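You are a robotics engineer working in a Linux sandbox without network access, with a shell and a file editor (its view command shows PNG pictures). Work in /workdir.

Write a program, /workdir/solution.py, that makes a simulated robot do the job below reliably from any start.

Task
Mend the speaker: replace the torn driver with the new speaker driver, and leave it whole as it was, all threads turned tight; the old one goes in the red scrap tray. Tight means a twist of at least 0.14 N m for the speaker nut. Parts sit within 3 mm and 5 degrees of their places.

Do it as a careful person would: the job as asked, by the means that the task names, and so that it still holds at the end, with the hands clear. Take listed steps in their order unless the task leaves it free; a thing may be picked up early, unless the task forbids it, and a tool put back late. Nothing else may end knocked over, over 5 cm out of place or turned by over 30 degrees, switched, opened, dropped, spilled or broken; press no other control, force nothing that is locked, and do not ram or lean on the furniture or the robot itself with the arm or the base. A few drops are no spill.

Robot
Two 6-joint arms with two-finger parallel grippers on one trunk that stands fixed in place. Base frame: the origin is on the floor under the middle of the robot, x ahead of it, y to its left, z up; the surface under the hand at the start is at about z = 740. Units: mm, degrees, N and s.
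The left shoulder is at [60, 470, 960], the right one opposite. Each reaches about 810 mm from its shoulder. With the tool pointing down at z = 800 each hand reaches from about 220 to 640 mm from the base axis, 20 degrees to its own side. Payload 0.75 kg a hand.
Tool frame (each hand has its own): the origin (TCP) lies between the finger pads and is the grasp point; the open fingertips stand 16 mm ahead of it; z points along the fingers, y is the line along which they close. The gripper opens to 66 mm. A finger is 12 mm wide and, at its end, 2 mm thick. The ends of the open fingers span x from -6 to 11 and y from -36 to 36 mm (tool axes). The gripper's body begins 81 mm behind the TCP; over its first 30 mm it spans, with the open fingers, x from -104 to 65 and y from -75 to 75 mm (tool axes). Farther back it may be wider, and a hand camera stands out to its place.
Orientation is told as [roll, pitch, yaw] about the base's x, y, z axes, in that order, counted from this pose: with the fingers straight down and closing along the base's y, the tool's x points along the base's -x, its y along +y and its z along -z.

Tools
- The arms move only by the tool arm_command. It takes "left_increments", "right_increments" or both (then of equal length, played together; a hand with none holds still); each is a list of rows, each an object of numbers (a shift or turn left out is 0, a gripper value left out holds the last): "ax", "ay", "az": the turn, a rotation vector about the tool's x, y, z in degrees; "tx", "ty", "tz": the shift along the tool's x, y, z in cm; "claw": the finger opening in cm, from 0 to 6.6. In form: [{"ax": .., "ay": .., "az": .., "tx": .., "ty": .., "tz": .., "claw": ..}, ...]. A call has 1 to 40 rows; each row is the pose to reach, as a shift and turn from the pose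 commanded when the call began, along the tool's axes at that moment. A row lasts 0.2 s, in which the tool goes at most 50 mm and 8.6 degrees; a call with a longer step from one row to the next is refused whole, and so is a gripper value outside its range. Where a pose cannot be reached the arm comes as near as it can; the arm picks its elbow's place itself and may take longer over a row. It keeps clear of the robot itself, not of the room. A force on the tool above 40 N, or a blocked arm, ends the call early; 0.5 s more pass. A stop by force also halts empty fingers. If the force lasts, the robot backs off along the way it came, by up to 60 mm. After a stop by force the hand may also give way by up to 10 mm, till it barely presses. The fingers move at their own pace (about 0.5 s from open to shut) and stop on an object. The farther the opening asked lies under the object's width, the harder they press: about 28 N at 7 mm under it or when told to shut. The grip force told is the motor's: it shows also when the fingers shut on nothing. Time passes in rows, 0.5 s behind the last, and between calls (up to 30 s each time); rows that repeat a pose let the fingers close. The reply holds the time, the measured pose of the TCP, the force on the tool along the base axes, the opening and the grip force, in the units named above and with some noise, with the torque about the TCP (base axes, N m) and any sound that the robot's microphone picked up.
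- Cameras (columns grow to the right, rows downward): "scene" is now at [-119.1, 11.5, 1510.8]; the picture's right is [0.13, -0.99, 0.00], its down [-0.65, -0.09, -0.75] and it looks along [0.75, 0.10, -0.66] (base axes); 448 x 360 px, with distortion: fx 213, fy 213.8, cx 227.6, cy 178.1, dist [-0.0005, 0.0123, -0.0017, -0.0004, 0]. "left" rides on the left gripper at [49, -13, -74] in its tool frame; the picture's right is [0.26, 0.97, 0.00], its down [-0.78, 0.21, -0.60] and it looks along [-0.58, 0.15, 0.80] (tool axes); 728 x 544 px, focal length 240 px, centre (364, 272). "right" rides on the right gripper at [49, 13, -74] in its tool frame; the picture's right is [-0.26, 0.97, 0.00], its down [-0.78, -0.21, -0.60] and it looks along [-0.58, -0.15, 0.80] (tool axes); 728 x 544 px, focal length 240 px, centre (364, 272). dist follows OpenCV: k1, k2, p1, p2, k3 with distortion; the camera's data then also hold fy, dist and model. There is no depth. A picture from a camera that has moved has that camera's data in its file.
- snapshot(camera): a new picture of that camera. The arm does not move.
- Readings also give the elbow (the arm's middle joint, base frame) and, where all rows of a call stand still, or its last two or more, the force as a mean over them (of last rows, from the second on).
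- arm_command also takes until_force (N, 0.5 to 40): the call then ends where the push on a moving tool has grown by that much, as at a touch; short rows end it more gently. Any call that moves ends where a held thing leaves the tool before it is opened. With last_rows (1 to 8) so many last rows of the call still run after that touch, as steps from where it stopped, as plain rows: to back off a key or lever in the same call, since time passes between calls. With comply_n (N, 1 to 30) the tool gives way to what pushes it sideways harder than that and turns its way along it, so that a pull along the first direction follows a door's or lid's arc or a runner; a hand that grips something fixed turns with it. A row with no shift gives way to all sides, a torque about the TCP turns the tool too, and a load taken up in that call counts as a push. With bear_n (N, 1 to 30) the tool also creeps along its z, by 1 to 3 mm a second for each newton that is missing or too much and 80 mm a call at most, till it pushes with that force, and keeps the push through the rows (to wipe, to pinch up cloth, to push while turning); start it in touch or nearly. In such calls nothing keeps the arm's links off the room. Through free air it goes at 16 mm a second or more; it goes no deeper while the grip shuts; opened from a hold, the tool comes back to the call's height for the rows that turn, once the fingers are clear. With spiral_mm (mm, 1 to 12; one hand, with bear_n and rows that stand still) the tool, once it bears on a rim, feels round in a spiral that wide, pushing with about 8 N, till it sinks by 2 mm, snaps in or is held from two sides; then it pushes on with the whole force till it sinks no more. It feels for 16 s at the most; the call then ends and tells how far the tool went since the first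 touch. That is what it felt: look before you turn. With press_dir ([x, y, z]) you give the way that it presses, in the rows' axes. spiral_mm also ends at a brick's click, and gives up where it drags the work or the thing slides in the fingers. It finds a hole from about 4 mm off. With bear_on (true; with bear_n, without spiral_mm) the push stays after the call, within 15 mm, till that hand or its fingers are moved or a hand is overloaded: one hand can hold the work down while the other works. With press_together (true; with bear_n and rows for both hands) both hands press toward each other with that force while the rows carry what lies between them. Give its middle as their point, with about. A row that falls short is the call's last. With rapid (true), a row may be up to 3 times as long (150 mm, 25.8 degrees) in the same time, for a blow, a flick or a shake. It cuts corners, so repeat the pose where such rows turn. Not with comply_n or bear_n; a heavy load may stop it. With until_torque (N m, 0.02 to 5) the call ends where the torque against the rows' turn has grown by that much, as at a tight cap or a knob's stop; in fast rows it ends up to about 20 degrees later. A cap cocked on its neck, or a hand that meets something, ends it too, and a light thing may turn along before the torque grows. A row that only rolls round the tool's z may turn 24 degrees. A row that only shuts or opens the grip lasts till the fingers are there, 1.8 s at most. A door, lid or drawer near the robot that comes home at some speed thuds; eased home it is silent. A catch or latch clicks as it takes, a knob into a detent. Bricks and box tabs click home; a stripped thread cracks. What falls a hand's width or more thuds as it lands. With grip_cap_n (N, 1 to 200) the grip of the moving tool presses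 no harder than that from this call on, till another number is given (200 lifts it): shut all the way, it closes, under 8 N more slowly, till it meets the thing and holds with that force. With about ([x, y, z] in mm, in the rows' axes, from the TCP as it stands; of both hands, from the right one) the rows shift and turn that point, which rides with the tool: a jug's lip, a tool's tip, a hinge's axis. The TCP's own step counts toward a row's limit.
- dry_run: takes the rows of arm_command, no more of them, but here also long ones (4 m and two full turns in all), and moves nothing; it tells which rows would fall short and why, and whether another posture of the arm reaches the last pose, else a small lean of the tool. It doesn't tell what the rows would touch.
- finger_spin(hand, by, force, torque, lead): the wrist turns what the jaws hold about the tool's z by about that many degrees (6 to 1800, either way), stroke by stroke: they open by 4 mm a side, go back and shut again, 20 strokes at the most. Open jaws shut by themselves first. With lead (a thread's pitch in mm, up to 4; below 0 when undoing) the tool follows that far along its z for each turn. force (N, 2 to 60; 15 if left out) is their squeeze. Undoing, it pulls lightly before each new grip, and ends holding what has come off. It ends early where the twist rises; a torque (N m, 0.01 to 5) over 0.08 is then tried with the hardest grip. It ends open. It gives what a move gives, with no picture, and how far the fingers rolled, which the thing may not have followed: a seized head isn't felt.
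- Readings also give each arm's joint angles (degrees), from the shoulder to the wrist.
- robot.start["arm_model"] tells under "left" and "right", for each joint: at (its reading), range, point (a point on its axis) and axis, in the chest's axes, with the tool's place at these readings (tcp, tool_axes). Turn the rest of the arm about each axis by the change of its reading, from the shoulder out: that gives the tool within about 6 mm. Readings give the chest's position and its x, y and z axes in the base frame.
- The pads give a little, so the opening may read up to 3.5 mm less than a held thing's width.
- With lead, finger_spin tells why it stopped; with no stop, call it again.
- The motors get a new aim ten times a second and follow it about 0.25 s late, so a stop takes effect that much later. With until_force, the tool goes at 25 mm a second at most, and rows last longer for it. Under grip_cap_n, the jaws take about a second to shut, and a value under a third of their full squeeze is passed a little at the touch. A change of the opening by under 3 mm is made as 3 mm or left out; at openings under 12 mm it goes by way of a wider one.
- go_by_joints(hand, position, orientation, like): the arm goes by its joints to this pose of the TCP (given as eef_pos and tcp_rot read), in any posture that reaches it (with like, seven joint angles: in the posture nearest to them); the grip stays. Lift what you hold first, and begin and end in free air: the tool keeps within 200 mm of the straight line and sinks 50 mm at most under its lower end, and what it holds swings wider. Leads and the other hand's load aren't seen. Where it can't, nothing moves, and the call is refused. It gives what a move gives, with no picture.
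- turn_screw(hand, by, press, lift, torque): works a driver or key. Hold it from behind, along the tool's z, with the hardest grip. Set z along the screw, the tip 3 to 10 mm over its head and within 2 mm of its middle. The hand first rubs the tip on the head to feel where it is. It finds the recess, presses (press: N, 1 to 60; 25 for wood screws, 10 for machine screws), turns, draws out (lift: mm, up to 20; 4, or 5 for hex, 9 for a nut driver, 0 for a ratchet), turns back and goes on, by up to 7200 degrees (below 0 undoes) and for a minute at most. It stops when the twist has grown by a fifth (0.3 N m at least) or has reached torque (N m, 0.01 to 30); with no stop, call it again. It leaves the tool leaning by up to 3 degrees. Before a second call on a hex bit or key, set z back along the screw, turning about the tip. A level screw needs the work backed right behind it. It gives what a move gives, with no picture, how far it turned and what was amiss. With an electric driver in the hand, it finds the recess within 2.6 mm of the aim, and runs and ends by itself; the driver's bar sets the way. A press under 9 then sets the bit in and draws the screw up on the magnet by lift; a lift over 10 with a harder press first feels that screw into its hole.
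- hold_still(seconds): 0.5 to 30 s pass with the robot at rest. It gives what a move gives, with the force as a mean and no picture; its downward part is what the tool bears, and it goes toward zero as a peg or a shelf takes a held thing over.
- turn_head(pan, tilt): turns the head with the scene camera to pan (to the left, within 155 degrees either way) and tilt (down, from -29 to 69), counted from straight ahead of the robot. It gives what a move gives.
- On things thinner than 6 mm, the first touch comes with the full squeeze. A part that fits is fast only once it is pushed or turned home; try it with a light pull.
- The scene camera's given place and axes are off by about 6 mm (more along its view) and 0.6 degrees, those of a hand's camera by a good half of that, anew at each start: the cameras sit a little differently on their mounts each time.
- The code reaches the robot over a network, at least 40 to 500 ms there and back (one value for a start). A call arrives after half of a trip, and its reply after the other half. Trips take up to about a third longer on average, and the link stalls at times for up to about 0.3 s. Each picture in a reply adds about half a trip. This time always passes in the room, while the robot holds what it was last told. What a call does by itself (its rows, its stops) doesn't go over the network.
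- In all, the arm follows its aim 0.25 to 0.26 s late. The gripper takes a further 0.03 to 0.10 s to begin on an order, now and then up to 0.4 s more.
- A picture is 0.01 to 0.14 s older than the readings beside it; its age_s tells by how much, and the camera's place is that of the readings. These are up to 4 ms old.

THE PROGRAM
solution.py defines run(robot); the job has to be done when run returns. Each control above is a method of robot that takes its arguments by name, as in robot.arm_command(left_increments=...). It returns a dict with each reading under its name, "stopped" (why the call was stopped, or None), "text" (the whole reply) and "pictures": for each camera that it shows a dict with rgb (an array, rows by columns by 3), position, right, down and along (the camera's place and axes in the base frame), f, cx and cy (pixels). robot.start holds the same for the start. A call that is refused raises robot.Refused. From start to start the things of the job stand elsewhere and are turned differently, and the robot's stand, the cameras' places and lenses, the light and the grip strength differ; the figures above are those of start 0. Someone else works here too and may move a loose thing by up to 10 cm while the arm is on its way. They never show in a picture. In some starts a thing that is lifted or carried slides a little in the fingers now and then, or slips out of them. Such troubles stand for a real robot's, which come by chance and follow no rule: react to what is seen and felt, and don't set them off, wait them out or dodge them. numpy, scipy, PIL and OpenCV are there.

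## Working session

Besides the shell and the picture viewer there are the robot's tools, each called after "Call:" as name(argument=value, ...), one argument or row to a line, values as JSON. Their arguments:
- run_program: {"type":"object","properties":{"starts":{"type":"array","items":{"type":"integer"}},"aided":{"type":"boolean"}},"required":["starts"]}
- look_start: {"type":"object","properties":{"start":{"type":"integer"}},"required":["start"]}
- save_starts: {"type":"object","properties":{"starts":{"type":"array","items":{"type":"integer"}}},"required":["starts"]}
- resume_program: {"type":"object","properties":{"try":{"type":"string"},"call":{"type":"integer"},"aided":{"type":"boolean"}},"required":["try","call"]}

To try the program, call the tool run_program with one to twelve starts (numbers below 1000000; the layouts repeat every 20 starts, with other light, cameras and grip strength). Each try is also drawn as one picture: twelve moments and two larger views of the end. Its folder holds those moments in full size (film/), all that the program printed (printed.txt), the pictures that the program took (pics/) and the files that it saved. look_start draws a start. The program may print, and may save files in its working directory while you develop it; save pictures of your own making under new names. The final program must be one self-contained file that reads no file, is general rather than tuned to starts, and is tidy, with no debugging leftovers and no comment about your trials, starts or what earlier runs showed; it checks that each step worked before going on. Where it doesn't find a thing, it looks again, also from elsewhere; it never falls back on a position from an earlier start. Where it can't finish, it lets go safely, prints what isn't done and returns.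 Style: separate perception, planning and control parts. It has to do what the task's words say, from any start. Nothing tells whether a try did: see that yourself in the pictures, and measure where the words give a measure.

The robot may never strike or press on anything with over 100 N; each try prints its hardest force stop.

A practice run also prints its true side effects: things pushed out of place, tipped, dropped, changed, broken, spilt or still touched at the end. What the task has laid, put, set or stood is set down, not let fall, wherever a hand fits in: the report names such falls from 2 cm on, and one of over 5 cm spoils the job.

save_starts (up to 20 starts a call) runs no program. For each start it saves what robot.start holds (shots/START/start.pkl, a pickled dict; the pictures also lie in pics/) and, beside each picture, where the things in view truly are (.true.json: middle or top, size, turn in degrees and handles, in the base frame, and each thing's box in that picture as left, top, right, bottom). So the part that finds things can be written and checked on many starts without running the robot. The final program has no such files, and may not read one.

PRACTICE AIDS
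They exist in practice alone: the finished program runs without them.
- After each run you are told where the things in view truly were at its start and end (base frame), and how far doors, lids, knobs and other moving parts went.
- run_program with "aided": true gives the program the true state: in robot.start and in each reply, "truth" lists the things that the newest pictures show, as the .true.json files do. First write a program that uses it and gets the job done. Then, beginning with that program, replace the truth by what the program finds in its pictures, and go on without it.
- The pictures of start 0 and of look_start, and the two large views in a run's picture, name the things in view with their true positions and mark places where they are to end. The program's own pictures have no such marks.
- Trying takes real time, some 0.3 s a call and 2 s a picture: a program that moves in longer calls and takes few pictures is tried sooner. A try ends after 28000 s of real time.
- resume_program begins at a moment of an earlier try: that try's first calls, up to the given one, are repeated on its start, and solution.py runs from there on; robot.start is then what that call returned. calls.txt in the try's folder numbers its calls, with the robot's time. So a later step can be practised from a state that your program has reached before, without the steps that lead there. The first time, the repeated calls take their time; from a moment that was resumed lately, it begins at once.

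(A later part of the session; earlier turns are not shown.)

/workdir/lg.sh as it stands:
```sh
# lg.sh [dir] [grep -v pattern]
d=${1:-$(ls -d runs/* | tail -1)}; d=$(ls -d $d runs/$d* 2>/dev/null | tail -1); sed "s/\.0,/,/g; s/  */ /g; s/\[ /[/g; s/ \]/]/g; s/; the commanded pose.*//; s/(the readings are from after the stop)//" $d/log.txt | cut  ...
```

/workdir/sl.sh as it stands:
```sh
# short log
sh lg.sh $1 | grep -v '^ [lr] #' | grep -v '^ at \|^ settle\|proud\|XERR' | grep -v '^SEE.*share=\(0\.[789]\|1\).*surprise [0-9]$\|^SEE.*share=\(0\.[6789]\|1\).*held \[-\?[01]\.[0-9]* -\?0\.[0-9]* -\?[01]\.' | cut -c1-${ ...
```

```bash
cd /workdir && sh sl.sh 031_start37; sh sl.sh 031_start39
```

```text
==== STEP 0 finding the speaker and the new driver call 0 real 0 cpu 1
SPOT speaker [(array([515., 203.]), 122, 136, 0.79), (array([541., 268.]), 9, 136, 0.36), (array([567., 232.]), 20, 88, 0.62), (array([517., 200.]), 123, 136, 0.75), (array([513., 205.]), 12
SPOT new driver [(array([737., 334.]), 90, 66, 0.35), (array([659., 99.]), 90, 65, 0.34), (array([679., 198.]), 90, 65, 0.28), (array([745., -69.]), 90, 65, 0.29), (array([543., -339.]), 90,
SPOT scrap tray [(array([603., -318.]), 3, 98, 0.97), (array([601., -317.]), 94, 98, 1.0), (array([609., -270.]), -13, 98, 0.29)]
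SPOT new driver [(array([662., 101.]), 90, 65, 0.37), (array([686., 207.]), 90, 65, 0.28), (array([446., 256.]), 90, 34, 0.59), (array([545., 301.]), 90, 56, 0.59), (array([627., -338.]), 90
SEE 2 l new driver n=26 share=0.23 step [7.9 -85. -4.1 -2.1 -1.1 -1.7] surprise 11
SPOT new driver [(array([553., 308.]), 90, 65, 0.48), (array([758., -63.]), 90, 65, 0.31), (array([709., 53.]), 90, 65, 0.28), (array([450., 265.]), 90, 43, 0.58), (array([670., 104.]), 90, 
SEE 3 l new driver n=15 share=0.60 step [1.5 -13.9 0.9 0.3 0.2 -0.5] surprise 1
SPOT new driver [(array([623., -338.]), 90, 65, 0.32), (array([600., 30.]), 90, 66, 0.65), (array([541., -340.]), 90, 66, 0.29), (array([548., 295.]), 90, 55, 0.56), (array([742., 329.]), 90
==== STEP 1 bringing the speaker within reach of both hands call 20 real 55 cpu 15
SEE 6 l speaker n=64 share=0.91 step [-1.7 -1.6 -0.6 0.1 -1. -0.1] surprise 15
==== STEP 2 taking the grille off call 41 real 131 cpu 18
==== STEP 3 taking the first nut off call 77 real 286 cpu 21
PULL 6.7 [-1.7 3.1 -0.3]
==== STEP 4 taking the second nut off call 136 real 550 cpu 25
PULL 4.5 [-2.2 1.6 -0.9]
==== STEP 5 taking the clamp plate off call 193 real 797 cpu 29
==== STEP 6 finding the torn driver call 208 real 838 cpu 30
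WELLS {-27.0: 0.9047619047619048, 27.0: 0.0}
==== STEP 7 putting the torn driver in the scrap tray call 210 real 841 cpu 31
==== STEP 8 fitting the new driver call 234 real 899 cpu 35
STAGE 16.0 (0, 0) [-2.2 1.7 13.3 0.5 0.4 -0.1] [2.8 -4.4 3.4] true [0.1 3.5 16.] yaw 7.0 tilt 1 body [353, 86, 789.0] -89.0 0
STAGE 16.0 (2, 0) [-2. 3.1 13.2 0.5 0.4 -0.] [1.4 -3.2 4.8] true [2.1 3.4 16.] yaw 7.0 tilt 1 body [353, 86, 789.0] -89.0 0
STAGE 16.0 (-2, 0) [-2. -0.9 13.3 0.5 0.4 -0.] [-1.8 1.7 1.8] true [-1.9 3.5 16.] yaw 7.0 tilt 1 body [353, 86, 789.0] -89.0 0
STAGE 16.0 (0, 2) [-4.5 1.3 13.4 0.6 0.4 0.1] [-0.8 0.8 2.2] true [0.1 5.5 16.] yaw 7.0 tilt 1 body [353, 86, 789.0] -89.0 0
STAGE 16.0 (0, -2) [-0. 2.6 8.2 0.7 0.6 0.1] [2.8 -3.1 -1.] true [0. 0.5 11.] yaw 7.0 tilt 1 body [352, 87, 789.0] -89.0 0
STAGE 6 (0, 0) [-0.8 2.8 -1.2 0.8 0.4 0.1] [1.1 -2.1 -0.7] true [0. -0. 1.] yaw 7.0 tilt 1 body [351, 87, 789.0] -90.0 0
SEE 50 l new driver n=48 share=1.00 part [-0.6 0.4 -0.8 0.5 2.5 -0.]
==== STEP 9 fitting the clamp plate call 282 real 1091 cpu 43
SEE 52 l clamp plate n=181 share=0.82 step [-54.8 -1.4 -0.3 0.2 0.4 -3.1] surprise 7104
TROUBLE the clamp plate has been moved 
STAGE 18.0 (0, 0) [0.2 1. 12.3 0.5 0.2 -0.] [1.8 -3.9 -1.8] true [1. 1. 13.5] yaw -90.0 tilt 1 body [351, 87, 789.0] -90.0 0
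STAGE 6 (0, 0) [-0.2 1.3 1.7 0.6 0.2 -0.] [0.8 -1.4 -1.1] true [1. 1. 2.5] yaw -90.0 tilt 1 body [351, 87, 789.0] -90.0 0
SEE 61 l clamp plate n=133 share=1.00 part [0. -0.1 -0.4 -0.8 -0. -0.]
==== STEP 10 screwing the first nut on call 312 real 1186 cpu 53
STAGE 4.0 (0, 0) [-1.5 0.2 3.6 0.1 0.2 -0.2] [-0.8 -0.3 4.3] true [0. 4. 9.] yaw -46.0 tilt 0 body [351, 87, 789.0] -90.0 0
STAGE 4.0 (2, 0) [1.1 1. 2.3 -0.1 -0.1 -0.] [0.5 -1.4 1.5] true [1. 1. 8.] yaw -46.0 tilt 1 body [351, 87, 789.0] -90.0 0
STAGE 4.0 (-2, 0) [-1.7 -0.4 3.4 0.4 0.4 -0.2] [-2.6 3.7 2.6] true [0. 4. 9.] yaw -46.0 tilt 0 body [351, 87, 789.0] -90.0 0
STAGE 4.0 (0, 2) [-2.8 -0.3 3.4 0. 0.1 -0.] [1.3 -2.9 3.3] true [0. 5. 9.] yaw -46.0 tilt 0 body [351, 87, 789.0] -90.0 0
STAGE 4.0 (0, -2) [1.2 0.6 -1. 0.4 0.3 -0.] [2.5 -3.9 1.9] true [0. -0. 5.] yaw -46.0 tilt 0 body [350, 87, 789.0] -90.0 0
PULL 0.6 [-1.2 1. -5.2]
==== STEP 11 screwing the second nut on and tight call 371 real 1562 cpu 57
STAGE 4.0 (0, 0) [-2.3 1.5 -0.6 0.5 0.6 -0.] [1.1 -1.5 -0.8] true [0.1 -0.6 5.] yaw 41.0 tilt 0 body [340, 86, 789.0] -92.0 0
PULL 1.5 [1.6 -2.2 -3.7]
WRING 0.07 [0.04 0.04 0.01 0.05 0.1 0.09 0.11 0.1 0.16 0.13 0.17 0.13 0.09 0.06 0.01 0.06 0.19] 0.153
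WRING 0.07 [0.19 0.2 0.14 0.1 -0.01 0.07 0.1 0.05 0.03 0.12 0.26 0.06] 0.177
==== STEP 12 screwing the first nut tight call 462 real 2164 cpu 63
WRING 0.07 [0.07 0.04 0.03 0.07 0.06 0.08 0.07 0.04 0.08 0.17 0.09 0.11 0.1 0.13 0.19 0.18 0.24] 0.201
==== STEP 13 pressing the grille on call 496 real 2316 cpu 64
SEE 84 l speaker n=30 share=0.43 step [0.8 -1.2 0.2 -0.3 -0.2 0.] surprise 3
SEE 85 l speaker n=26 share=0.15 step [-69.3 48. -0.1 0. 0. -13.] surprise 8
SEE 86 l speaker n=0 share=0.00 step [0. 0. 0. 0. 0. 0.] surprise 0
SEE 87 l speaker n=29 share=0.24 step [-51.7 1.6 -0.1 0. 0.1 22.9] surprise 4
SPOT speaker [(array([341., 114.]), 88, 172, 0.85), (array([339., 60.]), 88, 172, 0.61), (array([345., 167.]), 85, 198, 0.55), (array([634., 240.]), 7, 200, 0.27), (array([606., 55.]), 99, 1
SEE 88 l speaker n=0 share=0.00 step [0. 0. 0. 0. 0. 0.] surprise 0
SPOT speaker [(array([347., 118.]), 88, 198, 0.82), (array([347., 118.]), 88, 198, 0.84), (array([345., 63.]), 88, 172, 0.62), (array([658., 315.]), 18, 176, 0.34), (array([345., 63.]), 88, 
TROUBLE the speaker was not where it had been 
SEE 93 l speaker n=35 share=0.49 step [1.6 -2.3 1.4 -1. -0.3 0.3] surprise 12
SEE 94 l speaker n=27 share=0.15 step [-66.7 50.1 -0.2 0.1 0.1 -14.2] surprise 8
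SEE 95 l speaker n=0 share=0.00 step [0. 0. 0. 0. 0. 0.] surprise 0
SEE 96 l speaker n=30 share=0.27 step [-46.1 7.2 0.4 -0.1 -0.1 27.3] surprise 4
SPOT speaker [(array([341., 114.]), 88, 172, 0.85), (array([339., 60.]), 88, 172, 0.63), (array([345., 166.]), 85, 198, 0.57), (array([651., 311.]), 17, 176, 0.38), (array([605., 61.]), 98, 
SEE 97 l speaker n=0 share=0.00 step [0. 0. 0. 0. 0. 0.] surprise 0
SPOT speaker [(array([347., 118.]), 88, 198, 0.84), (array([347., 118.]), 88, 198, 0.85), (array([345., 64.]), 88, 172, 0.63), (array([658., 315.]), 18, 176, 0.34), (array([692., -67.]), -2,
TROUBLE the speaker was not where it had been 
SEE 102 l speaker n=40 share=0.57 step [1.9 -3.1 1.7 -1.7 -0.2 0.6] surprise 25
STAGE 33.0 (0, 0) [-1.8 3.8 26.1 1.1 0.8 0.1] [-0.2 0.4 -1.2] true [4.8 3.3 26.] yaw -92.0 tilt 1 body [338, 100, 789.0] -93.0 0
STAGE 24.0 (0, 0) [-1.1 3.6 17.2 1.1 0.7 -0.2] [0.6 -0.5 -2.4] true [4.8 3.3 16.] yaw -93.0 tilt 1 body [338, 100, 789.0] -93.0 0
STAGE 15.0 (0, 0) [-1. 4.6 8. 1.1 0.7 -0.1] [0.6 0.6 -2.1] true [4.8 3.3 7.] yaw -93.0 tilt 1 body [338, 100, 789.0] -93.0 0
SEE 104 l grille n=64 share=1.00 part [0. 0.1 0.4 0.1 -0.4 -0.]
==== STEP 14 putting the speaker back call 571 real 2602 cpu 118
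SEE 108 l speaker n=61 share=0.43 held [0. -0. -0. -0. 0. 0.]
==== STEP 15 drawing the hands back call 589 real 2664 cpu 120
A nut is turned tight with 0.18 N m.
A nut is turned tight with 0.20 N m.
The speaker is mended and the torn driver lies in the scrap tray.
==== STEP 0 finding the speaker and the new driver call 0 real 0 cpu 1
SPOT speaker [(array([383., 97.]), 121, 136, 0.87), (array([409., 174.]), 28, 88, 0.49), (array([383., 97.]), 121, 136, 0.88), (array([472., 58.]), 12, 88, 0.45), (array([431., 135.]), 25, 1
SPOT new driver [(array([607., 69.]), 90, 65, 0.34), (array([512., -106.]), 90, 65, 0.69), (array([393., 23.]), 90, 26, 0.62), (array([664., 222.]), 90, 65, 0.34), (array([705., 291.]), 90, 
SPOT scrap tray [(array([522., -310.]), 37, 98, 0.96), (array([518., -314.]), 125, 98, 0.92)]
==== STEP 1 bringing the speaker within reach of both hands call 8 real 29 cpu 7
==== STEP 2 taking the grille off call 43 real 146 cpu 12
==== STEP 3 taking the first nut off call 82 real 302 cpu 15
PULL 7.0 [0. 0.2 -0.4]
==== STEP 4 taking the second nut off call 144 real 565 cpu 19
PULL 3.8 [-0.9 0. -2.4]
==== STEP 5 taking the clamp plate off call 204 real 800 cpu 22
==== STEP 6 finding the torn driver call 220 real 840 cpu 25
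WELLS {-27.0: 0.8888888888888888, 27.0: 0.0}
==== STEP 7 putting the torn driver in the scrap tray call 222 real 843 cpu 25
SEE 32 r scrap tray n=85 share=1.00 step [5.1 -6.4 -3.7 0.7 -0.2 90.5] surprise 30
SEE 33 r speaker n=205 share=0.93 step [-0. 3.9 8.5 1.5 0.2 -0.] surprise 27
SEE 36 r scrap tray n=34 share=1.00 step [-3.7 -3.1 -5.8 -0.1 0.5 0.3] surprise 15
==== STEP 8 fitting the new driver call 247 real 905 cpu 31
SEE 40 l new driver n=67 share=0.97 step [24.4 -80.7 -0.9 0.3 0.1 -0.] surprise 25198
TROUBLE the new driver has been moved 
SEE 41 l new driver n=67 share=0.96 step [2.4 -13.5 -0.8 0.2 0.2 0.] surprise 103
STAGE 16.0 (0, 0) [-2. 1.8 8.4 0.6 0.6 -0.2] [4.5 -5.1 -0.5] true [-0.1 0.4 10.] yaw 106.0 tilt 1 body [352, 102, 789.0] -85.0 0
STAGE 6 (0, 0) [-1.5 1.6 0.8 0.6 0.3 -0.3] [2.1 -2.6 0.9] true [-0.2 -0.6 2.] yaw 106.0 tilt 1 body [351, 102, 789.0] -85.0 0
SEE 53 l new driver n=48 share=1.00 part [-0.4 0.3 -1. 1.1 2.2 -0.]
==== STEP 9 fitting the clamp plate call 296 real 1055 cpu 40
SEE 60 l speaker n=82 share=0.84 step [-1.8 0.3 0.5 -0.1 1.7 -0.3] surprise 17
STAGE 18.0 (0, 0) [-2.7 0.5 10.7 0.6 0.5 -0.3] [3. -4.5 -1.6] true [1.1 0.9 10.5] yaw -85.0 tilt 1 body [351, 102, 789.0] -85.0 0
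STAGE 6 (0, 0) [-2.7 0.8 0.5 0.5 0.6 -0.2] [2.9 -3.7 -0.6] true [1. -0.1 0.5] yaw -85.0 tilt 1 body [351, 102, 789.0] -85.0 0
SEE 62 l clamp plate n=131 share=0.95 part [-0. -0.1 -0.1 -0.9 0. 0.]
==== STEP 10 screwing the first nut on call 321 real 1142 cpu 46
SEE 63 l nut n=28 share=0.68 step [1. -0.4 -7.5 0.2 0.3 0.] surprise 26
SEE 64 l nut n=30 share=0.87 step [-0.8 1.2 10.5 -0.6 -0.4 -0.1] surprise 44
STAGE 4.0 (0, 0) [-3.1 1. 0.1 0.6 0.4 -0.1] [0.7 -1.5 -0.3] true [-0.2 -0.1 5.] yaw 78.0 tilt 0 body [350, 102, 789.0] -86.0 0
PULL 0.9 [-0.3 -0.2 -6.3]
==== STEP 11 screwing the second nut on and tight call 379 real 1488 cpu 53
STAGE 4.0 (0, 0) [-1.9 1.3 -1.5 0.7 0.6 -0.1] [1.6 -3.2 -2.8] true [0.9 -0.1 5.] yaw -95.0 tilt 0 body [332, 96, 789.0] -81.0 0
PULL 0.6 [-0.2 1.1 -4.1]
WRING 0.085 [0.05 0.04 0.07 0.08 0.1 0.14 0.14 0.23 0.21] 0.193
==== STEP 12 screwing the first nut tight call 444 real 1916 cpu 56
WRING 0.085 [-0.02 -0.02 0.03 0.05 0.06 0.08 0. 0.04 0.06 0.08 0.12 0.02 0.03 0.15 0.17 0.1 0.16 0.16 0.18 0.27] 0.205
==== STEP 13 pressing the grille on call 482 real 2094 cpu 58
STAGE 33.0 (0, 0) [-2.4 1.9 26.9 0.9 0.5 -0.2] [0.6 -2.3 -1.2] true [2.3 1.6 25.] yaw -81.0 tilt 1 body [329, 106, 789.0] -80.0 0
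STAGE 24.0 (0, 0) [-2.8 1.3 17.8 0.7 0.6 -0.1] [0.3 -1. -1.5] true [2.3 1.6 17.] yaw -81.0 tilt 1 body [329, 106, 789.0] -80.0 0
STAGE 15.0 (0, 0) [-1.4 2. 9.8 0.6 0.3 -0.1] [3.8 -4.1 -1.6] true [2.1 0.6 8.] yaw -81.0 tilt 1 body [329, 106, 789.0] -80.0 0
SEE 88 l grille n=64 share=0.95 part [-0. 0.1 0.7 0.2 0.1 0.]
==== STEP 14 putting the speaker back call 508 real 2165 cpu 62
==== STEP 15 drawing the hands back call 525 real 2224 cpu 66
A nut is turned tight with 0.19 N m.
A nut is turned tight with 0.20 N m.
The speaker is mended and the torn driver lies in the scrap tray.
```

```bash
cd /workdir; ls; wc -l src/*; cat b.sh; cat final.sh
```

```text
__pycache__
b.sh
cl.sh
dev
final.sh
lg.sh
lg2.sh
pics
runs
shots
sl.sh
solution.py
src
src_bak1
src_bak2
start0
    80 src/05_debug.py
   196 src/10_geometry.py
   114 src/20_camera.py
   111 src/22_parts.py
    84 src/23_kit.py
   206 src/24_fit.py
   101 src/26_survey.py
   133 src/28_sight.py
   207 src/30_plan.py
   245 src/40_control.py
   205 src/44_mechanic.py
   513 src/48_repair.py
  2195 total
# b.sh [run dir] [step] [stop]
cd /workdir
cat src/10_geometry.py src/05_debug.py src/[2-5]*.py > solution.py
if [ -n "$1" ] && [ "$1" != "-" ]; then f=$(ls -d runs/$1*| head -1)/ck$(printf %02d $2).pkl; sed -i "s#^RESUME=None#RESUME='/workdir/$f'#" solution.py; echo $f; grep "==== STEP $2 " $(dirname $f)/log.txt; fi
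if [ -n "$3" ]; then sed -i "s#^STOP=99#STOP=$3#" solution.py; fi
python3 -m py_compile solution.py
# builds the final solution.py (no debugging) from src/
cd /workdir
cat src/10_geometry.py src/[2-5]*.py | grep -v '# DBG$' | sed 's/for index, (name, step) in enumerate(todo):/for index, (_, step) in enumerate(todo):/' > solution.py
python3 -m py_compile solution.py && python3 -m pyflakes solution.py 2>/dev/null; grep -n 'note(\|DBG\|verify(\|show(' solution.py; wc -l solution.py
```

```bash
cd /workdir; cat src/40_control*
```

```text
# =============================================================================
# Control: one arm
# =============================================================================

JOINT_PLAY = np.array([0.30, 0.74, 0.22, 0.18, 0.18, 0.35])      # degrees that friction holds a joint back
JOINT_STIFFNESS = np.radians([60, 200, 180, 70, 55, 20])         # N m a degree
QUIVER_PHASES = np.radians([0, 90, 90, 180, 270, 45])


def eased(count):
    """Shares of a way that start and end gently."""
    shares = np.arange(1, count + 1) / count
    return 0.5 * shares + 0.5 * shares ** 2 * (3 - 2 * shares)


class Hand:
    """Moves one arm. Poses given to it are true ones: it allows for the joints' misreading,
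    for their friction and for their giving way under a load."""

    def __init__(self, robot, side):
        self.robot, self.side = robot, side
        self.chain = Chain(robot.start, side)
        self.q = np.array(robot.start[side + "_joint angles"], float)[Chain.JOINTS]
        self.offset = np.zeros(6)   # true joint angles less the read ones
        self.lag = np.zeros(6)      # commanded joint angles less the read ones
        self.lift = 0.0             # upward force that the hand is to exert
        self.friction = 1.0         # how much more than usual the joints stick in this posture
        self.held = None            # the thing in the fingers
        self.hold = None            # and its pose in the tool's frame
        self.partner = None         # the other hand
        self.absorb(robot.start)
        self.from_camera = told_pose(robot.start["pictures"][side]).inverse() @ self.pose

    def take_angles(self, tool, rough):
        """The tool's pose is told more finely than the joint angles, so these are worked out from it."""
        exact = self.chain.solve(tool, rough)
        q = rough if exact is None or np.abs(exact - rough).max() > 1.5 else exact
        self.lag, self.q = self.lag - (q - self.q), q

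    def absorb_picture(self, picture):
        self.take_angles(told_pose(picture) @ self.from_camera, self.q)

    def absorb(self, reply):
        """Takes over the readings of a reply."""
        side = self.side
        axes = Rotation.from_euler("xyz", reply[side + "_tcp_rot"], degrees=True).as_matrix()
        self.take_angles(Pose(reply[side + "_eef_pos"], axes @ TOOL_DOWN),
                         np.array(reply[side + "_joint angles"], float)[Chain.JOINTS])
        self.opening = float(reply[side + "_grip_width"])
        self.force = np.array(reply[side + "_force"], float)
        self.torque = np.array(reply[side + "_ft_torque"], float)
        self.stopped, self.text = reply["stopped"], reply["text"]
        if "commanded pose" in self.text:
            self.lag = np.zeros(6)

    @property
    def pose(self):
        return self.chain.pose(self.q + self.offset)

    @property
    def pads(self):
        """The point between the middles of the pads."""
        return self.pose.apply([PAD, 0, 0])

    @property
    def twist(self):
        """The torque that the last joint exerts clockwise, seen from above, with its friction."""
        return float(-self.torque @ self.chain.pose(self.q).R[:, 2])

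    @property
    def hang(self):
        """How far the hand, with what it holds, reaches down from the TCP."""
        return max(FINGERTIP, -(self.pose.R @ self.hold.p)[2]) if self.held else FINGERTIP

    def give(self, q):
        """The lag with which the joints exert one newton upward."""
        return np.degrees(self.chain.forward(q)[1][2]) / 1000 / JOINT_STIFFNESS

    def sag(self, q):
        return self.lift * self.give(q)

    def rows(self, commands, opening=None):
        """Rows for arm_command that lead through these commanded joint angles."""
        start = self.chain.pose(self.q + self.lag).inverse()
        rows = []
        for q in commands:
            step = start @ self.chain.pose(q)
            row = dict(zip(("tx", "ty", "tz", "ax", "ay", "az"),
                           map(float, np.r_[step.p / 10, turn_vector(step.R)])))
            if opening is not None:
                row["claw"] = float(np.clip(opening, 0, OPEN)) / 10
            rows.append(row)
        return rows

    def spaced(self, commands, scale):
        """Splits steps that are too long for one row; rapid rows may be longer by a scale."""
        result, last = [], self.q + self.lag
        for q in commands:
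            step = self.chain.pose(last).step_to(self.chain.pose(q))
            count = int(max(np.linalg.norm(step[:3]) / 44, np.linalg.norm(step[3:]) / 7.8,
                            np.abs(q - last).max() / 12) / scale) + 1
            result += [last + (q - last) * k / count for k in range(1, count + 1)]
            last = q
        return result

    def send(self, commands, opening=None, **options):
        """Plays commanded joint angles; False if the robot stopped before their end."""
        commands = self.spaced(commands, 3.0 if "rapid" in options else 1.0)
        for first in range(0, len(commands), 40):
            part = commands[first:first + 40]
            try:
                reply = self.robot.arm_command(**{self.side + "_increments": self.rows(part, opening)}, **options)
            except self.robot.Refused as refusal:
                raise Trouble(f"a move of the {self.side} arm was refused ({refusal})") from refusal
            self.lag = part[-1] - self.q
            self.absorb(reply)
            self.partner.absorb(reply)
            note(f"  {self.side[0]} #{calls()} t={reply['time']} n={len(part)} p={self.pose.p.round(1)} q6={self.q[5]:.0f} lag={self.lag.round(1)} F={self.force} T={self.torque} w={self.opening} g={reply[self.side + '_grasp_force']} {options or ''} {extra(reply)} {brief(reply)}")  # DBG
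            if self.held and ("left the tool" in self.text or self.opening < self.held.width - 7):
                thing, self.held, self.lift = self.held, None, 0.0
                raise Slipped(thing, self.pose @ self.hold)
            if "out of reach" in self.text:
                short, self.lag = np.abs(self.lag).max(), self.sag(self.q)
                if short > 6:
                    raise Trouble(f"the {self.side} arm could not go its way")
            if self.stopped:
                break
        return not self.stopped

    def within_reach(self, pose):
        """This pose, drawn towards the shoulder as far as need be."""
        wrist = self.chain.wrist(pose)
        too_far = np.linalg.norm(wrist[:2]) - np.sqrt(max(STRETCH ** 2 - wrist[2] ** 2, 0.0))
        return pose.shifted(-unit(wrist * [1, 1, 0]) * max(too_far, 0.0))

    def path(self, goals, pace):
        """Read joint angles, about pace mm apart, along the straight ways from pose to pose."""
        start, q, path = self.pose, self.q + self.offset, []
        for goal in goals:
            near = np.abs(start.step_to(goal)[3:]).max() < 15 and np.linalg.norm(goal.p - start.p) < 100
            end = self.chain.solve(goal, q) if near else self.chain.posture(goal)
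            if self.chain.slack(end) < 0:
                raise Trouble(f"the {self.side} hand cannot reach {goal.p.round()}")
            count = int(np.ceil(1.3 * max(np.linalg.norm(goal.p - start.p) / pace, np.abs(end - q).max() / 7, 0.5)))
            for share in eased(count):
                seed = q + (end - q) * share
                straight = self.chain.solve(Pose(start.p + (goal.p - start.p) * share, self.chain.pose(seed).R), seed)
                usable = self.chain.slack(straight) > 0 and np.abs(straight - seed).max() < 40
                path.append((straight if usable else seed) - self.offset)
            start, q = goal, end
        return path

    def led(self, path):
        """Commands that make the joints follow a path: each leads by its friction's play."""
        commands, last, lead = [], self.q, np.clip(self.lag - self.sag(self.q), -JOINT_PLAY, JOINT_PLAY)
        for q in path:
            moving = np.abs(q - last) > 0.03
            lead, last = np.where(moving, np.sign(q - last) * JOINT_PLAY, lead), np.where(moving, q, last)
            commands.append(q + self.sag(q) + lead)
        return commands

    def reach(self, *goals, pace=30.0, opening=None):
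        """Goes straight from pose to pose; the hand may touch something on the way."""
        if not self.send(self.led(self.path(goals, pace)), opening):
            raise Trouble(f"the {self.side} hand was stopped")

    def move(self, *goals, pace=30.0, opening=None):
        """The same through free air, where the joints cannot lag by much."""
        self.reach(*goals, pace=pace, opening=opening)
        sag = self.sag(self.q)
        self.lag = sag + np.clip(self.lag - sag, -2.2 * JOINT_PLAY, 2.2 * JOINT_PLAY)
        self.friction = 1.0

    def quivering(self, steps):
        """Commands for steps of joint angles, upward force and strength of quiver.

        Quivering frees the joints of their friction: they come to rest at their command, and yield to what guides them.
        """
        return [q + force * self.give(q) + strength * self.friction * JOINT_PLAY * np.sin(np.pi / 3 * k + QUIVER_PHASES)
                for k, (q, force, strength) in enumerate(steps)]

    def glide(self, goal, pace=1.6, calming=16, lift=None):
        """Goes to a pose quivering, changes there to exerting this upward force, and calms down."""
        steps = [(q, self.lift, 1.7) for q in self.path([goal], pace)]
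        end = steps[-1][0]
        if lift is not None:
            steps += [(end, force, 1.7) for force in np.linspace(self.lift, lift, 9)]
            self.lift = lift
        steps += [(end, self.lift, strength) for strength in (*np.linspace(1.7, 0.65, calming), 0, 0)]
        if not self.send(self.quivering(steps)):
            raise Trouble(f"the {self.side} hand was stopped")

    def learn_rest(self, kept):
        """At rest in free air, puts most of the lag that is left down to where the command truly stands."""
        sag = self.sag(self.q)
        self.lag = sag + kept * (self.lag - sag)

    def settle(self, goal, tolerance=1.0, pace=8.0):
        """Comes to rest at a pose, quivering harder as long as it falls short."""
        for attempt, kept in enumerate((0.2, 0.5, 0.5, 0.6)):
            self.friction = max(self.friction, 1 + 0.2 * (attempt - 1))
            self.glide(goal, pace)
            self.learn_rest(kept)
            error = self.pose.step_to(goal)
            note(f"    settle {error.round(1)}")  # DBG
            if np.linalg.norm(error[:2]) < tolerance + 0.7 * attempt and abs(error[2]) < 1.8 + 0.2 * attempt:
                break

    def bear(self, lift, rows=3):
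        """Changes the upward force that the hand exerts where it is."""
        before = self.sag(self.q)
        self.lift = lift
        change = self.sag(self.q) - before
        if not self.send([self.q + self.lag + change * (k + 1) / rows for k in range(rows)]):
            self.lift = self.partner.lift = 0.0
            raise Trouble(f"the {self.side} hand was stopped")

    def over(self, centre, angle):
        """Read joint angles with the tool upright, its pads round a point and its last joint at this angle."""
        q = np.r_[self.q[:5], angle] + self.offset
        axes = self.chain.pose(q).R
        axes = turn(np.degrees(np.cross(axes[:, 2], -UP))) @ axes
        return self.chain.solve(Pose(centre - PAD * axes[:, 0], axes), q) - self.offset

    def arc(self, centre, angle, pace):
        """The way, in steps of about pace degrees, on which the tool turns round a point to this angle."""
        angles = np.linspace(self.q[5], angle, int(abs(angle - self.q[5]) / pace) + 2)
        return [self.over(centre, step) for step in angles[1:]]

    def spin(self, centre, angle, rows=0, **options):
        """Turns the tool briskly round a point and calms down, in at least so many rows; False if it was stopped."""
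        path = self.arc(centre, angle, 21.0)
        path += path[-1:] * max(3, rows - len(path))
        strengths = np.outer([*np.linspace(1.7, 0.65, len(path) - 3), 0, 0, 0], [1, 1, 1, 1, 1, 0])
        return self.send(self.quivering(zip(path, [self.lift] * len(path), strengths)), rapid=True, **options)

    def roll(self, centre, angle, pace, rest=0, **options):
        """Turns the tool steadily round a point and rests for some rows; False if it was stopped."""
        path = self.arc(centre, angle, pace)
        return self.send([q + self.sag(q) for q in path + path[-1:] * rest], **options)

    def grip(self, opening):
        self.send([self.q + self.lag] * 2, opening)
```

```bash
cd /workdir; cat src/44_mechanic.py
```

```text
# =============================================================================
# Control: finding, taking and setting down
# =============================================================================

PARKING = {"left": tool_pose((340, 470, 1000)), "right": tool_pose((340, -470, 1000))}
HEAD_TURNS = [(8, 41), (-12, 46), (28, 46), (8, 58)]
TOUR = {"left": [(x, y) for x in (300, 440, 560) for y in (420, 150)],
        "right": [(x, y) for x in (300, 440, 560) for y in (-340, -110)]}


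class Mechanic:
    """The two hands, guided by the cameras."""

    def __init__(self, robot):
        self.robot, self.kit = robot, Kit()
        self.left, self.right = self.hands = [Hand(robot, side) for side in ("left", "right")]
        self.left.partner, self.right.partner = self.right, self.left
        self.survey = Survey(self.hands, self.kit.things)
        self.sight = Sight(robot, self.survey, self.kit)
        self.bench = None

    def nearest(self, point):
        return min(self.hands, key=lambda hand: np.linalg.norm(point - hand.chain.shoulder))

    def cross(self, hand, goal, opening=None):
        """Goes to a pose, over the things that stand in the way."""
        start = hand.pose
        floor = BOARD if hand.held is self.kit.speaker else BOARD + DRIVER_HEIGHT
        height = max(floor, skyline(self.kit, start.p, goal.p)) + hand.hang + 14
        rise, descent = ([pose.raised(height - pose.p[2])] * int(pose.p[2] < height - 2) for pose in (start, goal))
        corners = rise + gateway(self.kit, hand, start, goal, height) + descent
        direct = np.linalg.norm((goal.p - start.p)[:2]) < 6
        hand.move(*([] if direct else map(hand.within_reach, corners)), goal, opening=opening)

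    def park(self, hand):
        if np.linalg.norm(hand.pose.p - PARKING[hand.side].p) > 40:
            self.cross(hand, PARKING[hand.side])

    def travel(self, hand, goal, opening=None):
        """Goes to a pose, with the other hand out of the way."""
        self.park(hand.partner)
        self.cross(hand, goal, opening)

    def glance(self, hand, thing, rise=160.0, spin=0.0, radius=150.0):
        """Looks for a thing from high over its place."""
        self.travel(hand, viewpoint(hand, thing.pose.p + UP * thing.height / 2, rise, spin), None if hand.held else OPEN)
        return self.sight.look(hand, thing, radius)

    def locate(self, thing, level=BOARD):
        """Finds a thing afresh: near its last place, else in the scene camera's pictures, else on a tour with the hands."""
        if thing.pose is not None:
            hand, last = self.nearest(thing.pose.p), thing.pose
            for rise, spin in ((160, 0), (200, 90), (200, -90)):
                self.survey.place(thing, last, 30.0)
                if self.glance(hand, thing, rise, spin):
                    return
        for pan, tilt in HEAD_TURNS if thing.width > 30 else ():
            for hand in self.hands:
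                self.park(hand)
            self.robot.turn_head(pan=pan, tilt=tilt)
            if self.sight.spot(self.sight.overview(), thing, level) and self.glance(self.nearest(thing.pose.p), thing):
                return
        for hand in self.hands:
            for x, y in TOUR[hand.side]:
                self.survey.place(thing, Pose.level((x, y, level), 90.0), 30.0)
                if self.glance(hand, thing, 200.0, radius=200.0):
                    return
        thing.pose = None
        raise Trouble(f"the {thing.name} was not found")

    def search(self, thing, place):
        """Finds a thing that has got away at this place: on the speaker, or round about."""
        kit, hand = self.kit, self.left
        kit.set_seated(thing, False)
        if thing.seat and kit.speaker.solid.gaps(kit.speaker.pose, [*place.p[:2], BOARD]) < thing.half[1] + 40:
            self.survey.loosen(kit.speaker, 3.0)
            for x, rise in ((-30, 170), (20, 200)):
                self.travel(hand, kit.speaker.pose @ tool_pose((x, 0, rise)), OPEN)
                view = self.sight.view(hand)
                self.sight.observe(hand, view, kit.speaker, 0)
                pose = self.sight.lodged(hand, view, thing, anywhere=True)
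                if pose:
                    return kit.lodge(thing, pose)
        level = self.bench.level(place.p)
        self.survey.place(thing, Pose.level([*place.p[:2], level], place.yaw), 30.0)
        self.locate(thing, level)

    def check(self, hand, thing):
        """Looks at a thing from where the hand is; if it does not show, searches it and breaks off the step."""
        if not self.sight.look(hand, thing):
            self.locate(thing, thing.pose.p[2])
            raise Trouble(f"the {thing.name} was not where it had been")

    def hover(self, hand, thing, grip):
        """Brings the open fingers over a thing, to right above this grip on it."""
        kit = self.kit
        anchor = thing if thing.pose else kit.speaker
        clear = thing.height - grip.p[2] + FINGERTIP + 9
        planned = kit.where(thing) @ grip
        back = 0 if anchor.round else 30 * unit(planned.R[:, 0] * [1, 1, 0])
        self.survey.loosen(anchor, 1.0)
        self.travel(hand, hand.within_reach(planned.raised(clear + 50).shifted(back)), OPEN)
        self.check(hand, anchor)
        for _ in range(3):
            goal = kit.where(thing) @ grip
            if np.abs(planned.step_to(goal)).max() > 35:
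                raise Trouble(f"the {anchor.name} has been moved")
            hand.move(goal.raised(clear), opening=opening_for(thing))
            self.check(hand, anchor)
            if np.abs(goal.step_to(kit.where(thing) @ grip)).max() < 6:
                return hand.settle((kit.where(thing) @ grip).raised(clear))
        raise Trouble(f"the {anchor.name} does not keep its place")

    def close_on(self, hand, thing, grip):
        """Lowers the hovering hand and shuts the fingers on a thing."""
        place = self.kit.where(thing)
        hand.settle(place @ grip, 2.5, 5.0)
        hand.grip(0)
        if not -5 < hand.opening - thing.width < 3:
            self.let_go(hand, thing)
            raise Trouble(f"the fingers did not get the {thing.name}")
        hand.held, hand.hold = thing, gripped_pose(thing, hand.pose.inverse() @ place)

    def let_go(self, hand, thing):
        """Opens the fingers and draws them up, clear of a thing."""
        hand.held, hand.lift = None, 0.0
        hand.send([hand.q] * 2, opening_for(thing))
        hand.reach(hand.pose.raised(thing.height - thing.tip_z + 14), pace=10.0)

    def take_up(self, hand, rise):
        """Looks how the gripped thing lies in the fingers, and lifts it off its place."""
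        thing, start = hand.held, hand.pose
        self.sight.inspect(hand, self.sight.view(hand), standing=True)
        if thing.pose is None:
            self.kit.set_seated(thing, False)
            self.survey.loosen(self.kit.speaker, 1.5)
        thing.pose = None
        hand.lift = thing.weight
        hand.glide(start.raised(rise), 4.0)
        if hand.pose.p[2] < start.p[2] + rise / 2:
            raise Trouble(f"the {thing.name} did not come up")

    def pick(self, carry):
        hand, thing = carry.hand, carry.thing
        self.hover(hand, thing, carry.grip)
        self.close_on(hand, thing, carry.grip)
        hand.hold = hand.hold @ Pose.level((0, 0, 0), -carry.spin)
        self.take_up(hand, 14.0 if thing.pose else 26.0)

    def put(self, hand, target):
        """Sets the held thing down at a target."""
        thing = hand.held
        self.travel(hand, (target @ hand.hold.inverse()).raised(14))
        self.sight.inspect(hand, self.sight.view(hand))
        hand.reach((target @ hand.hold.inverse()).raised(-4), pace=4.0)
        hand.bear(-1.5)
        self.survey.place(thing, Pose.level([*(hand.pose @ hand.hold).p[:2], target.p[2]], target.yaw), 2.0, hand)
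        self.let_go(hand, thing)

    def shift(self, hand, thing, target):
        """Takes a thing to a target with this hand."""
        if hand.held is not thing:
            self.pick(plan_carry(self.kit, hand, thing, target))
        self.put(hand, target)

    def hand_on(self, thing, taker, near):
        """Puts a thing on a free place near a point, where the taker can pick it up."""
        plan = plan_handing(self.bench, self.hands, thing, taker, near)
        if plan is None:
            raise Trouble(f"there is no place within reach for the {thing.name}")
        self.shift(plan[0], thing, plan[1])

    def fetch(self, hand, thing, target, into_speaker=False):
        """Gets a thing into a hand, gripped so that it can go to a target; first moves it within reach if need be."""
        if hand.held is thing:
            return
        if hand.partner.held is not thing and self.kit.where(thing) is None:
            self.locate(thing)
        if hand.partner.held is thing or plan_carry(self.kit, hand, thing, target, into_speaker) is None:
            self.hand_on(thing, hand, RELAY_PLACE)
        carry = plan_carry(self.kit, hand, thing, target, into_speaker)
        if carry is None:
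            raise Trouble(f"the {thing.name} is out of reach")
        self.pick(carry)

    def free_hands(self):
        """After a trouble, eases both hands off whatever they touch; loose things stay in the fingers."""
        for hand in self.hands:
            if hand.held and hand.held.seated:
                hand.held = None
            hand.lift = hand.held.weight if hand.held else 0.0
            if hand.pose.p[2] < BOARD + 125:
                hand.send([hand.q + hand.sag(hand.q)] * 2, None if hand.held else min(OPEN, max(hand.opening, 22) + 16))
                hand.move(hand.within_reach(hand.pose.raised(30)), pace=15.0)

    def lay_down(self, footprints=()):
        """Puts whatever the hands hold on free places nearby."""
        for hand in self.hands:
            if hand.held:
                place = self.bench.place(hand.held, hand.pose.p[:2], lambda pose: can_put(self.kit, hand, hand.held, pose), footprints)
                if place is None:
                    raise Trouble(f"there is no place within reach for the {hand.held.name}")
                self.put(hand, place)
```

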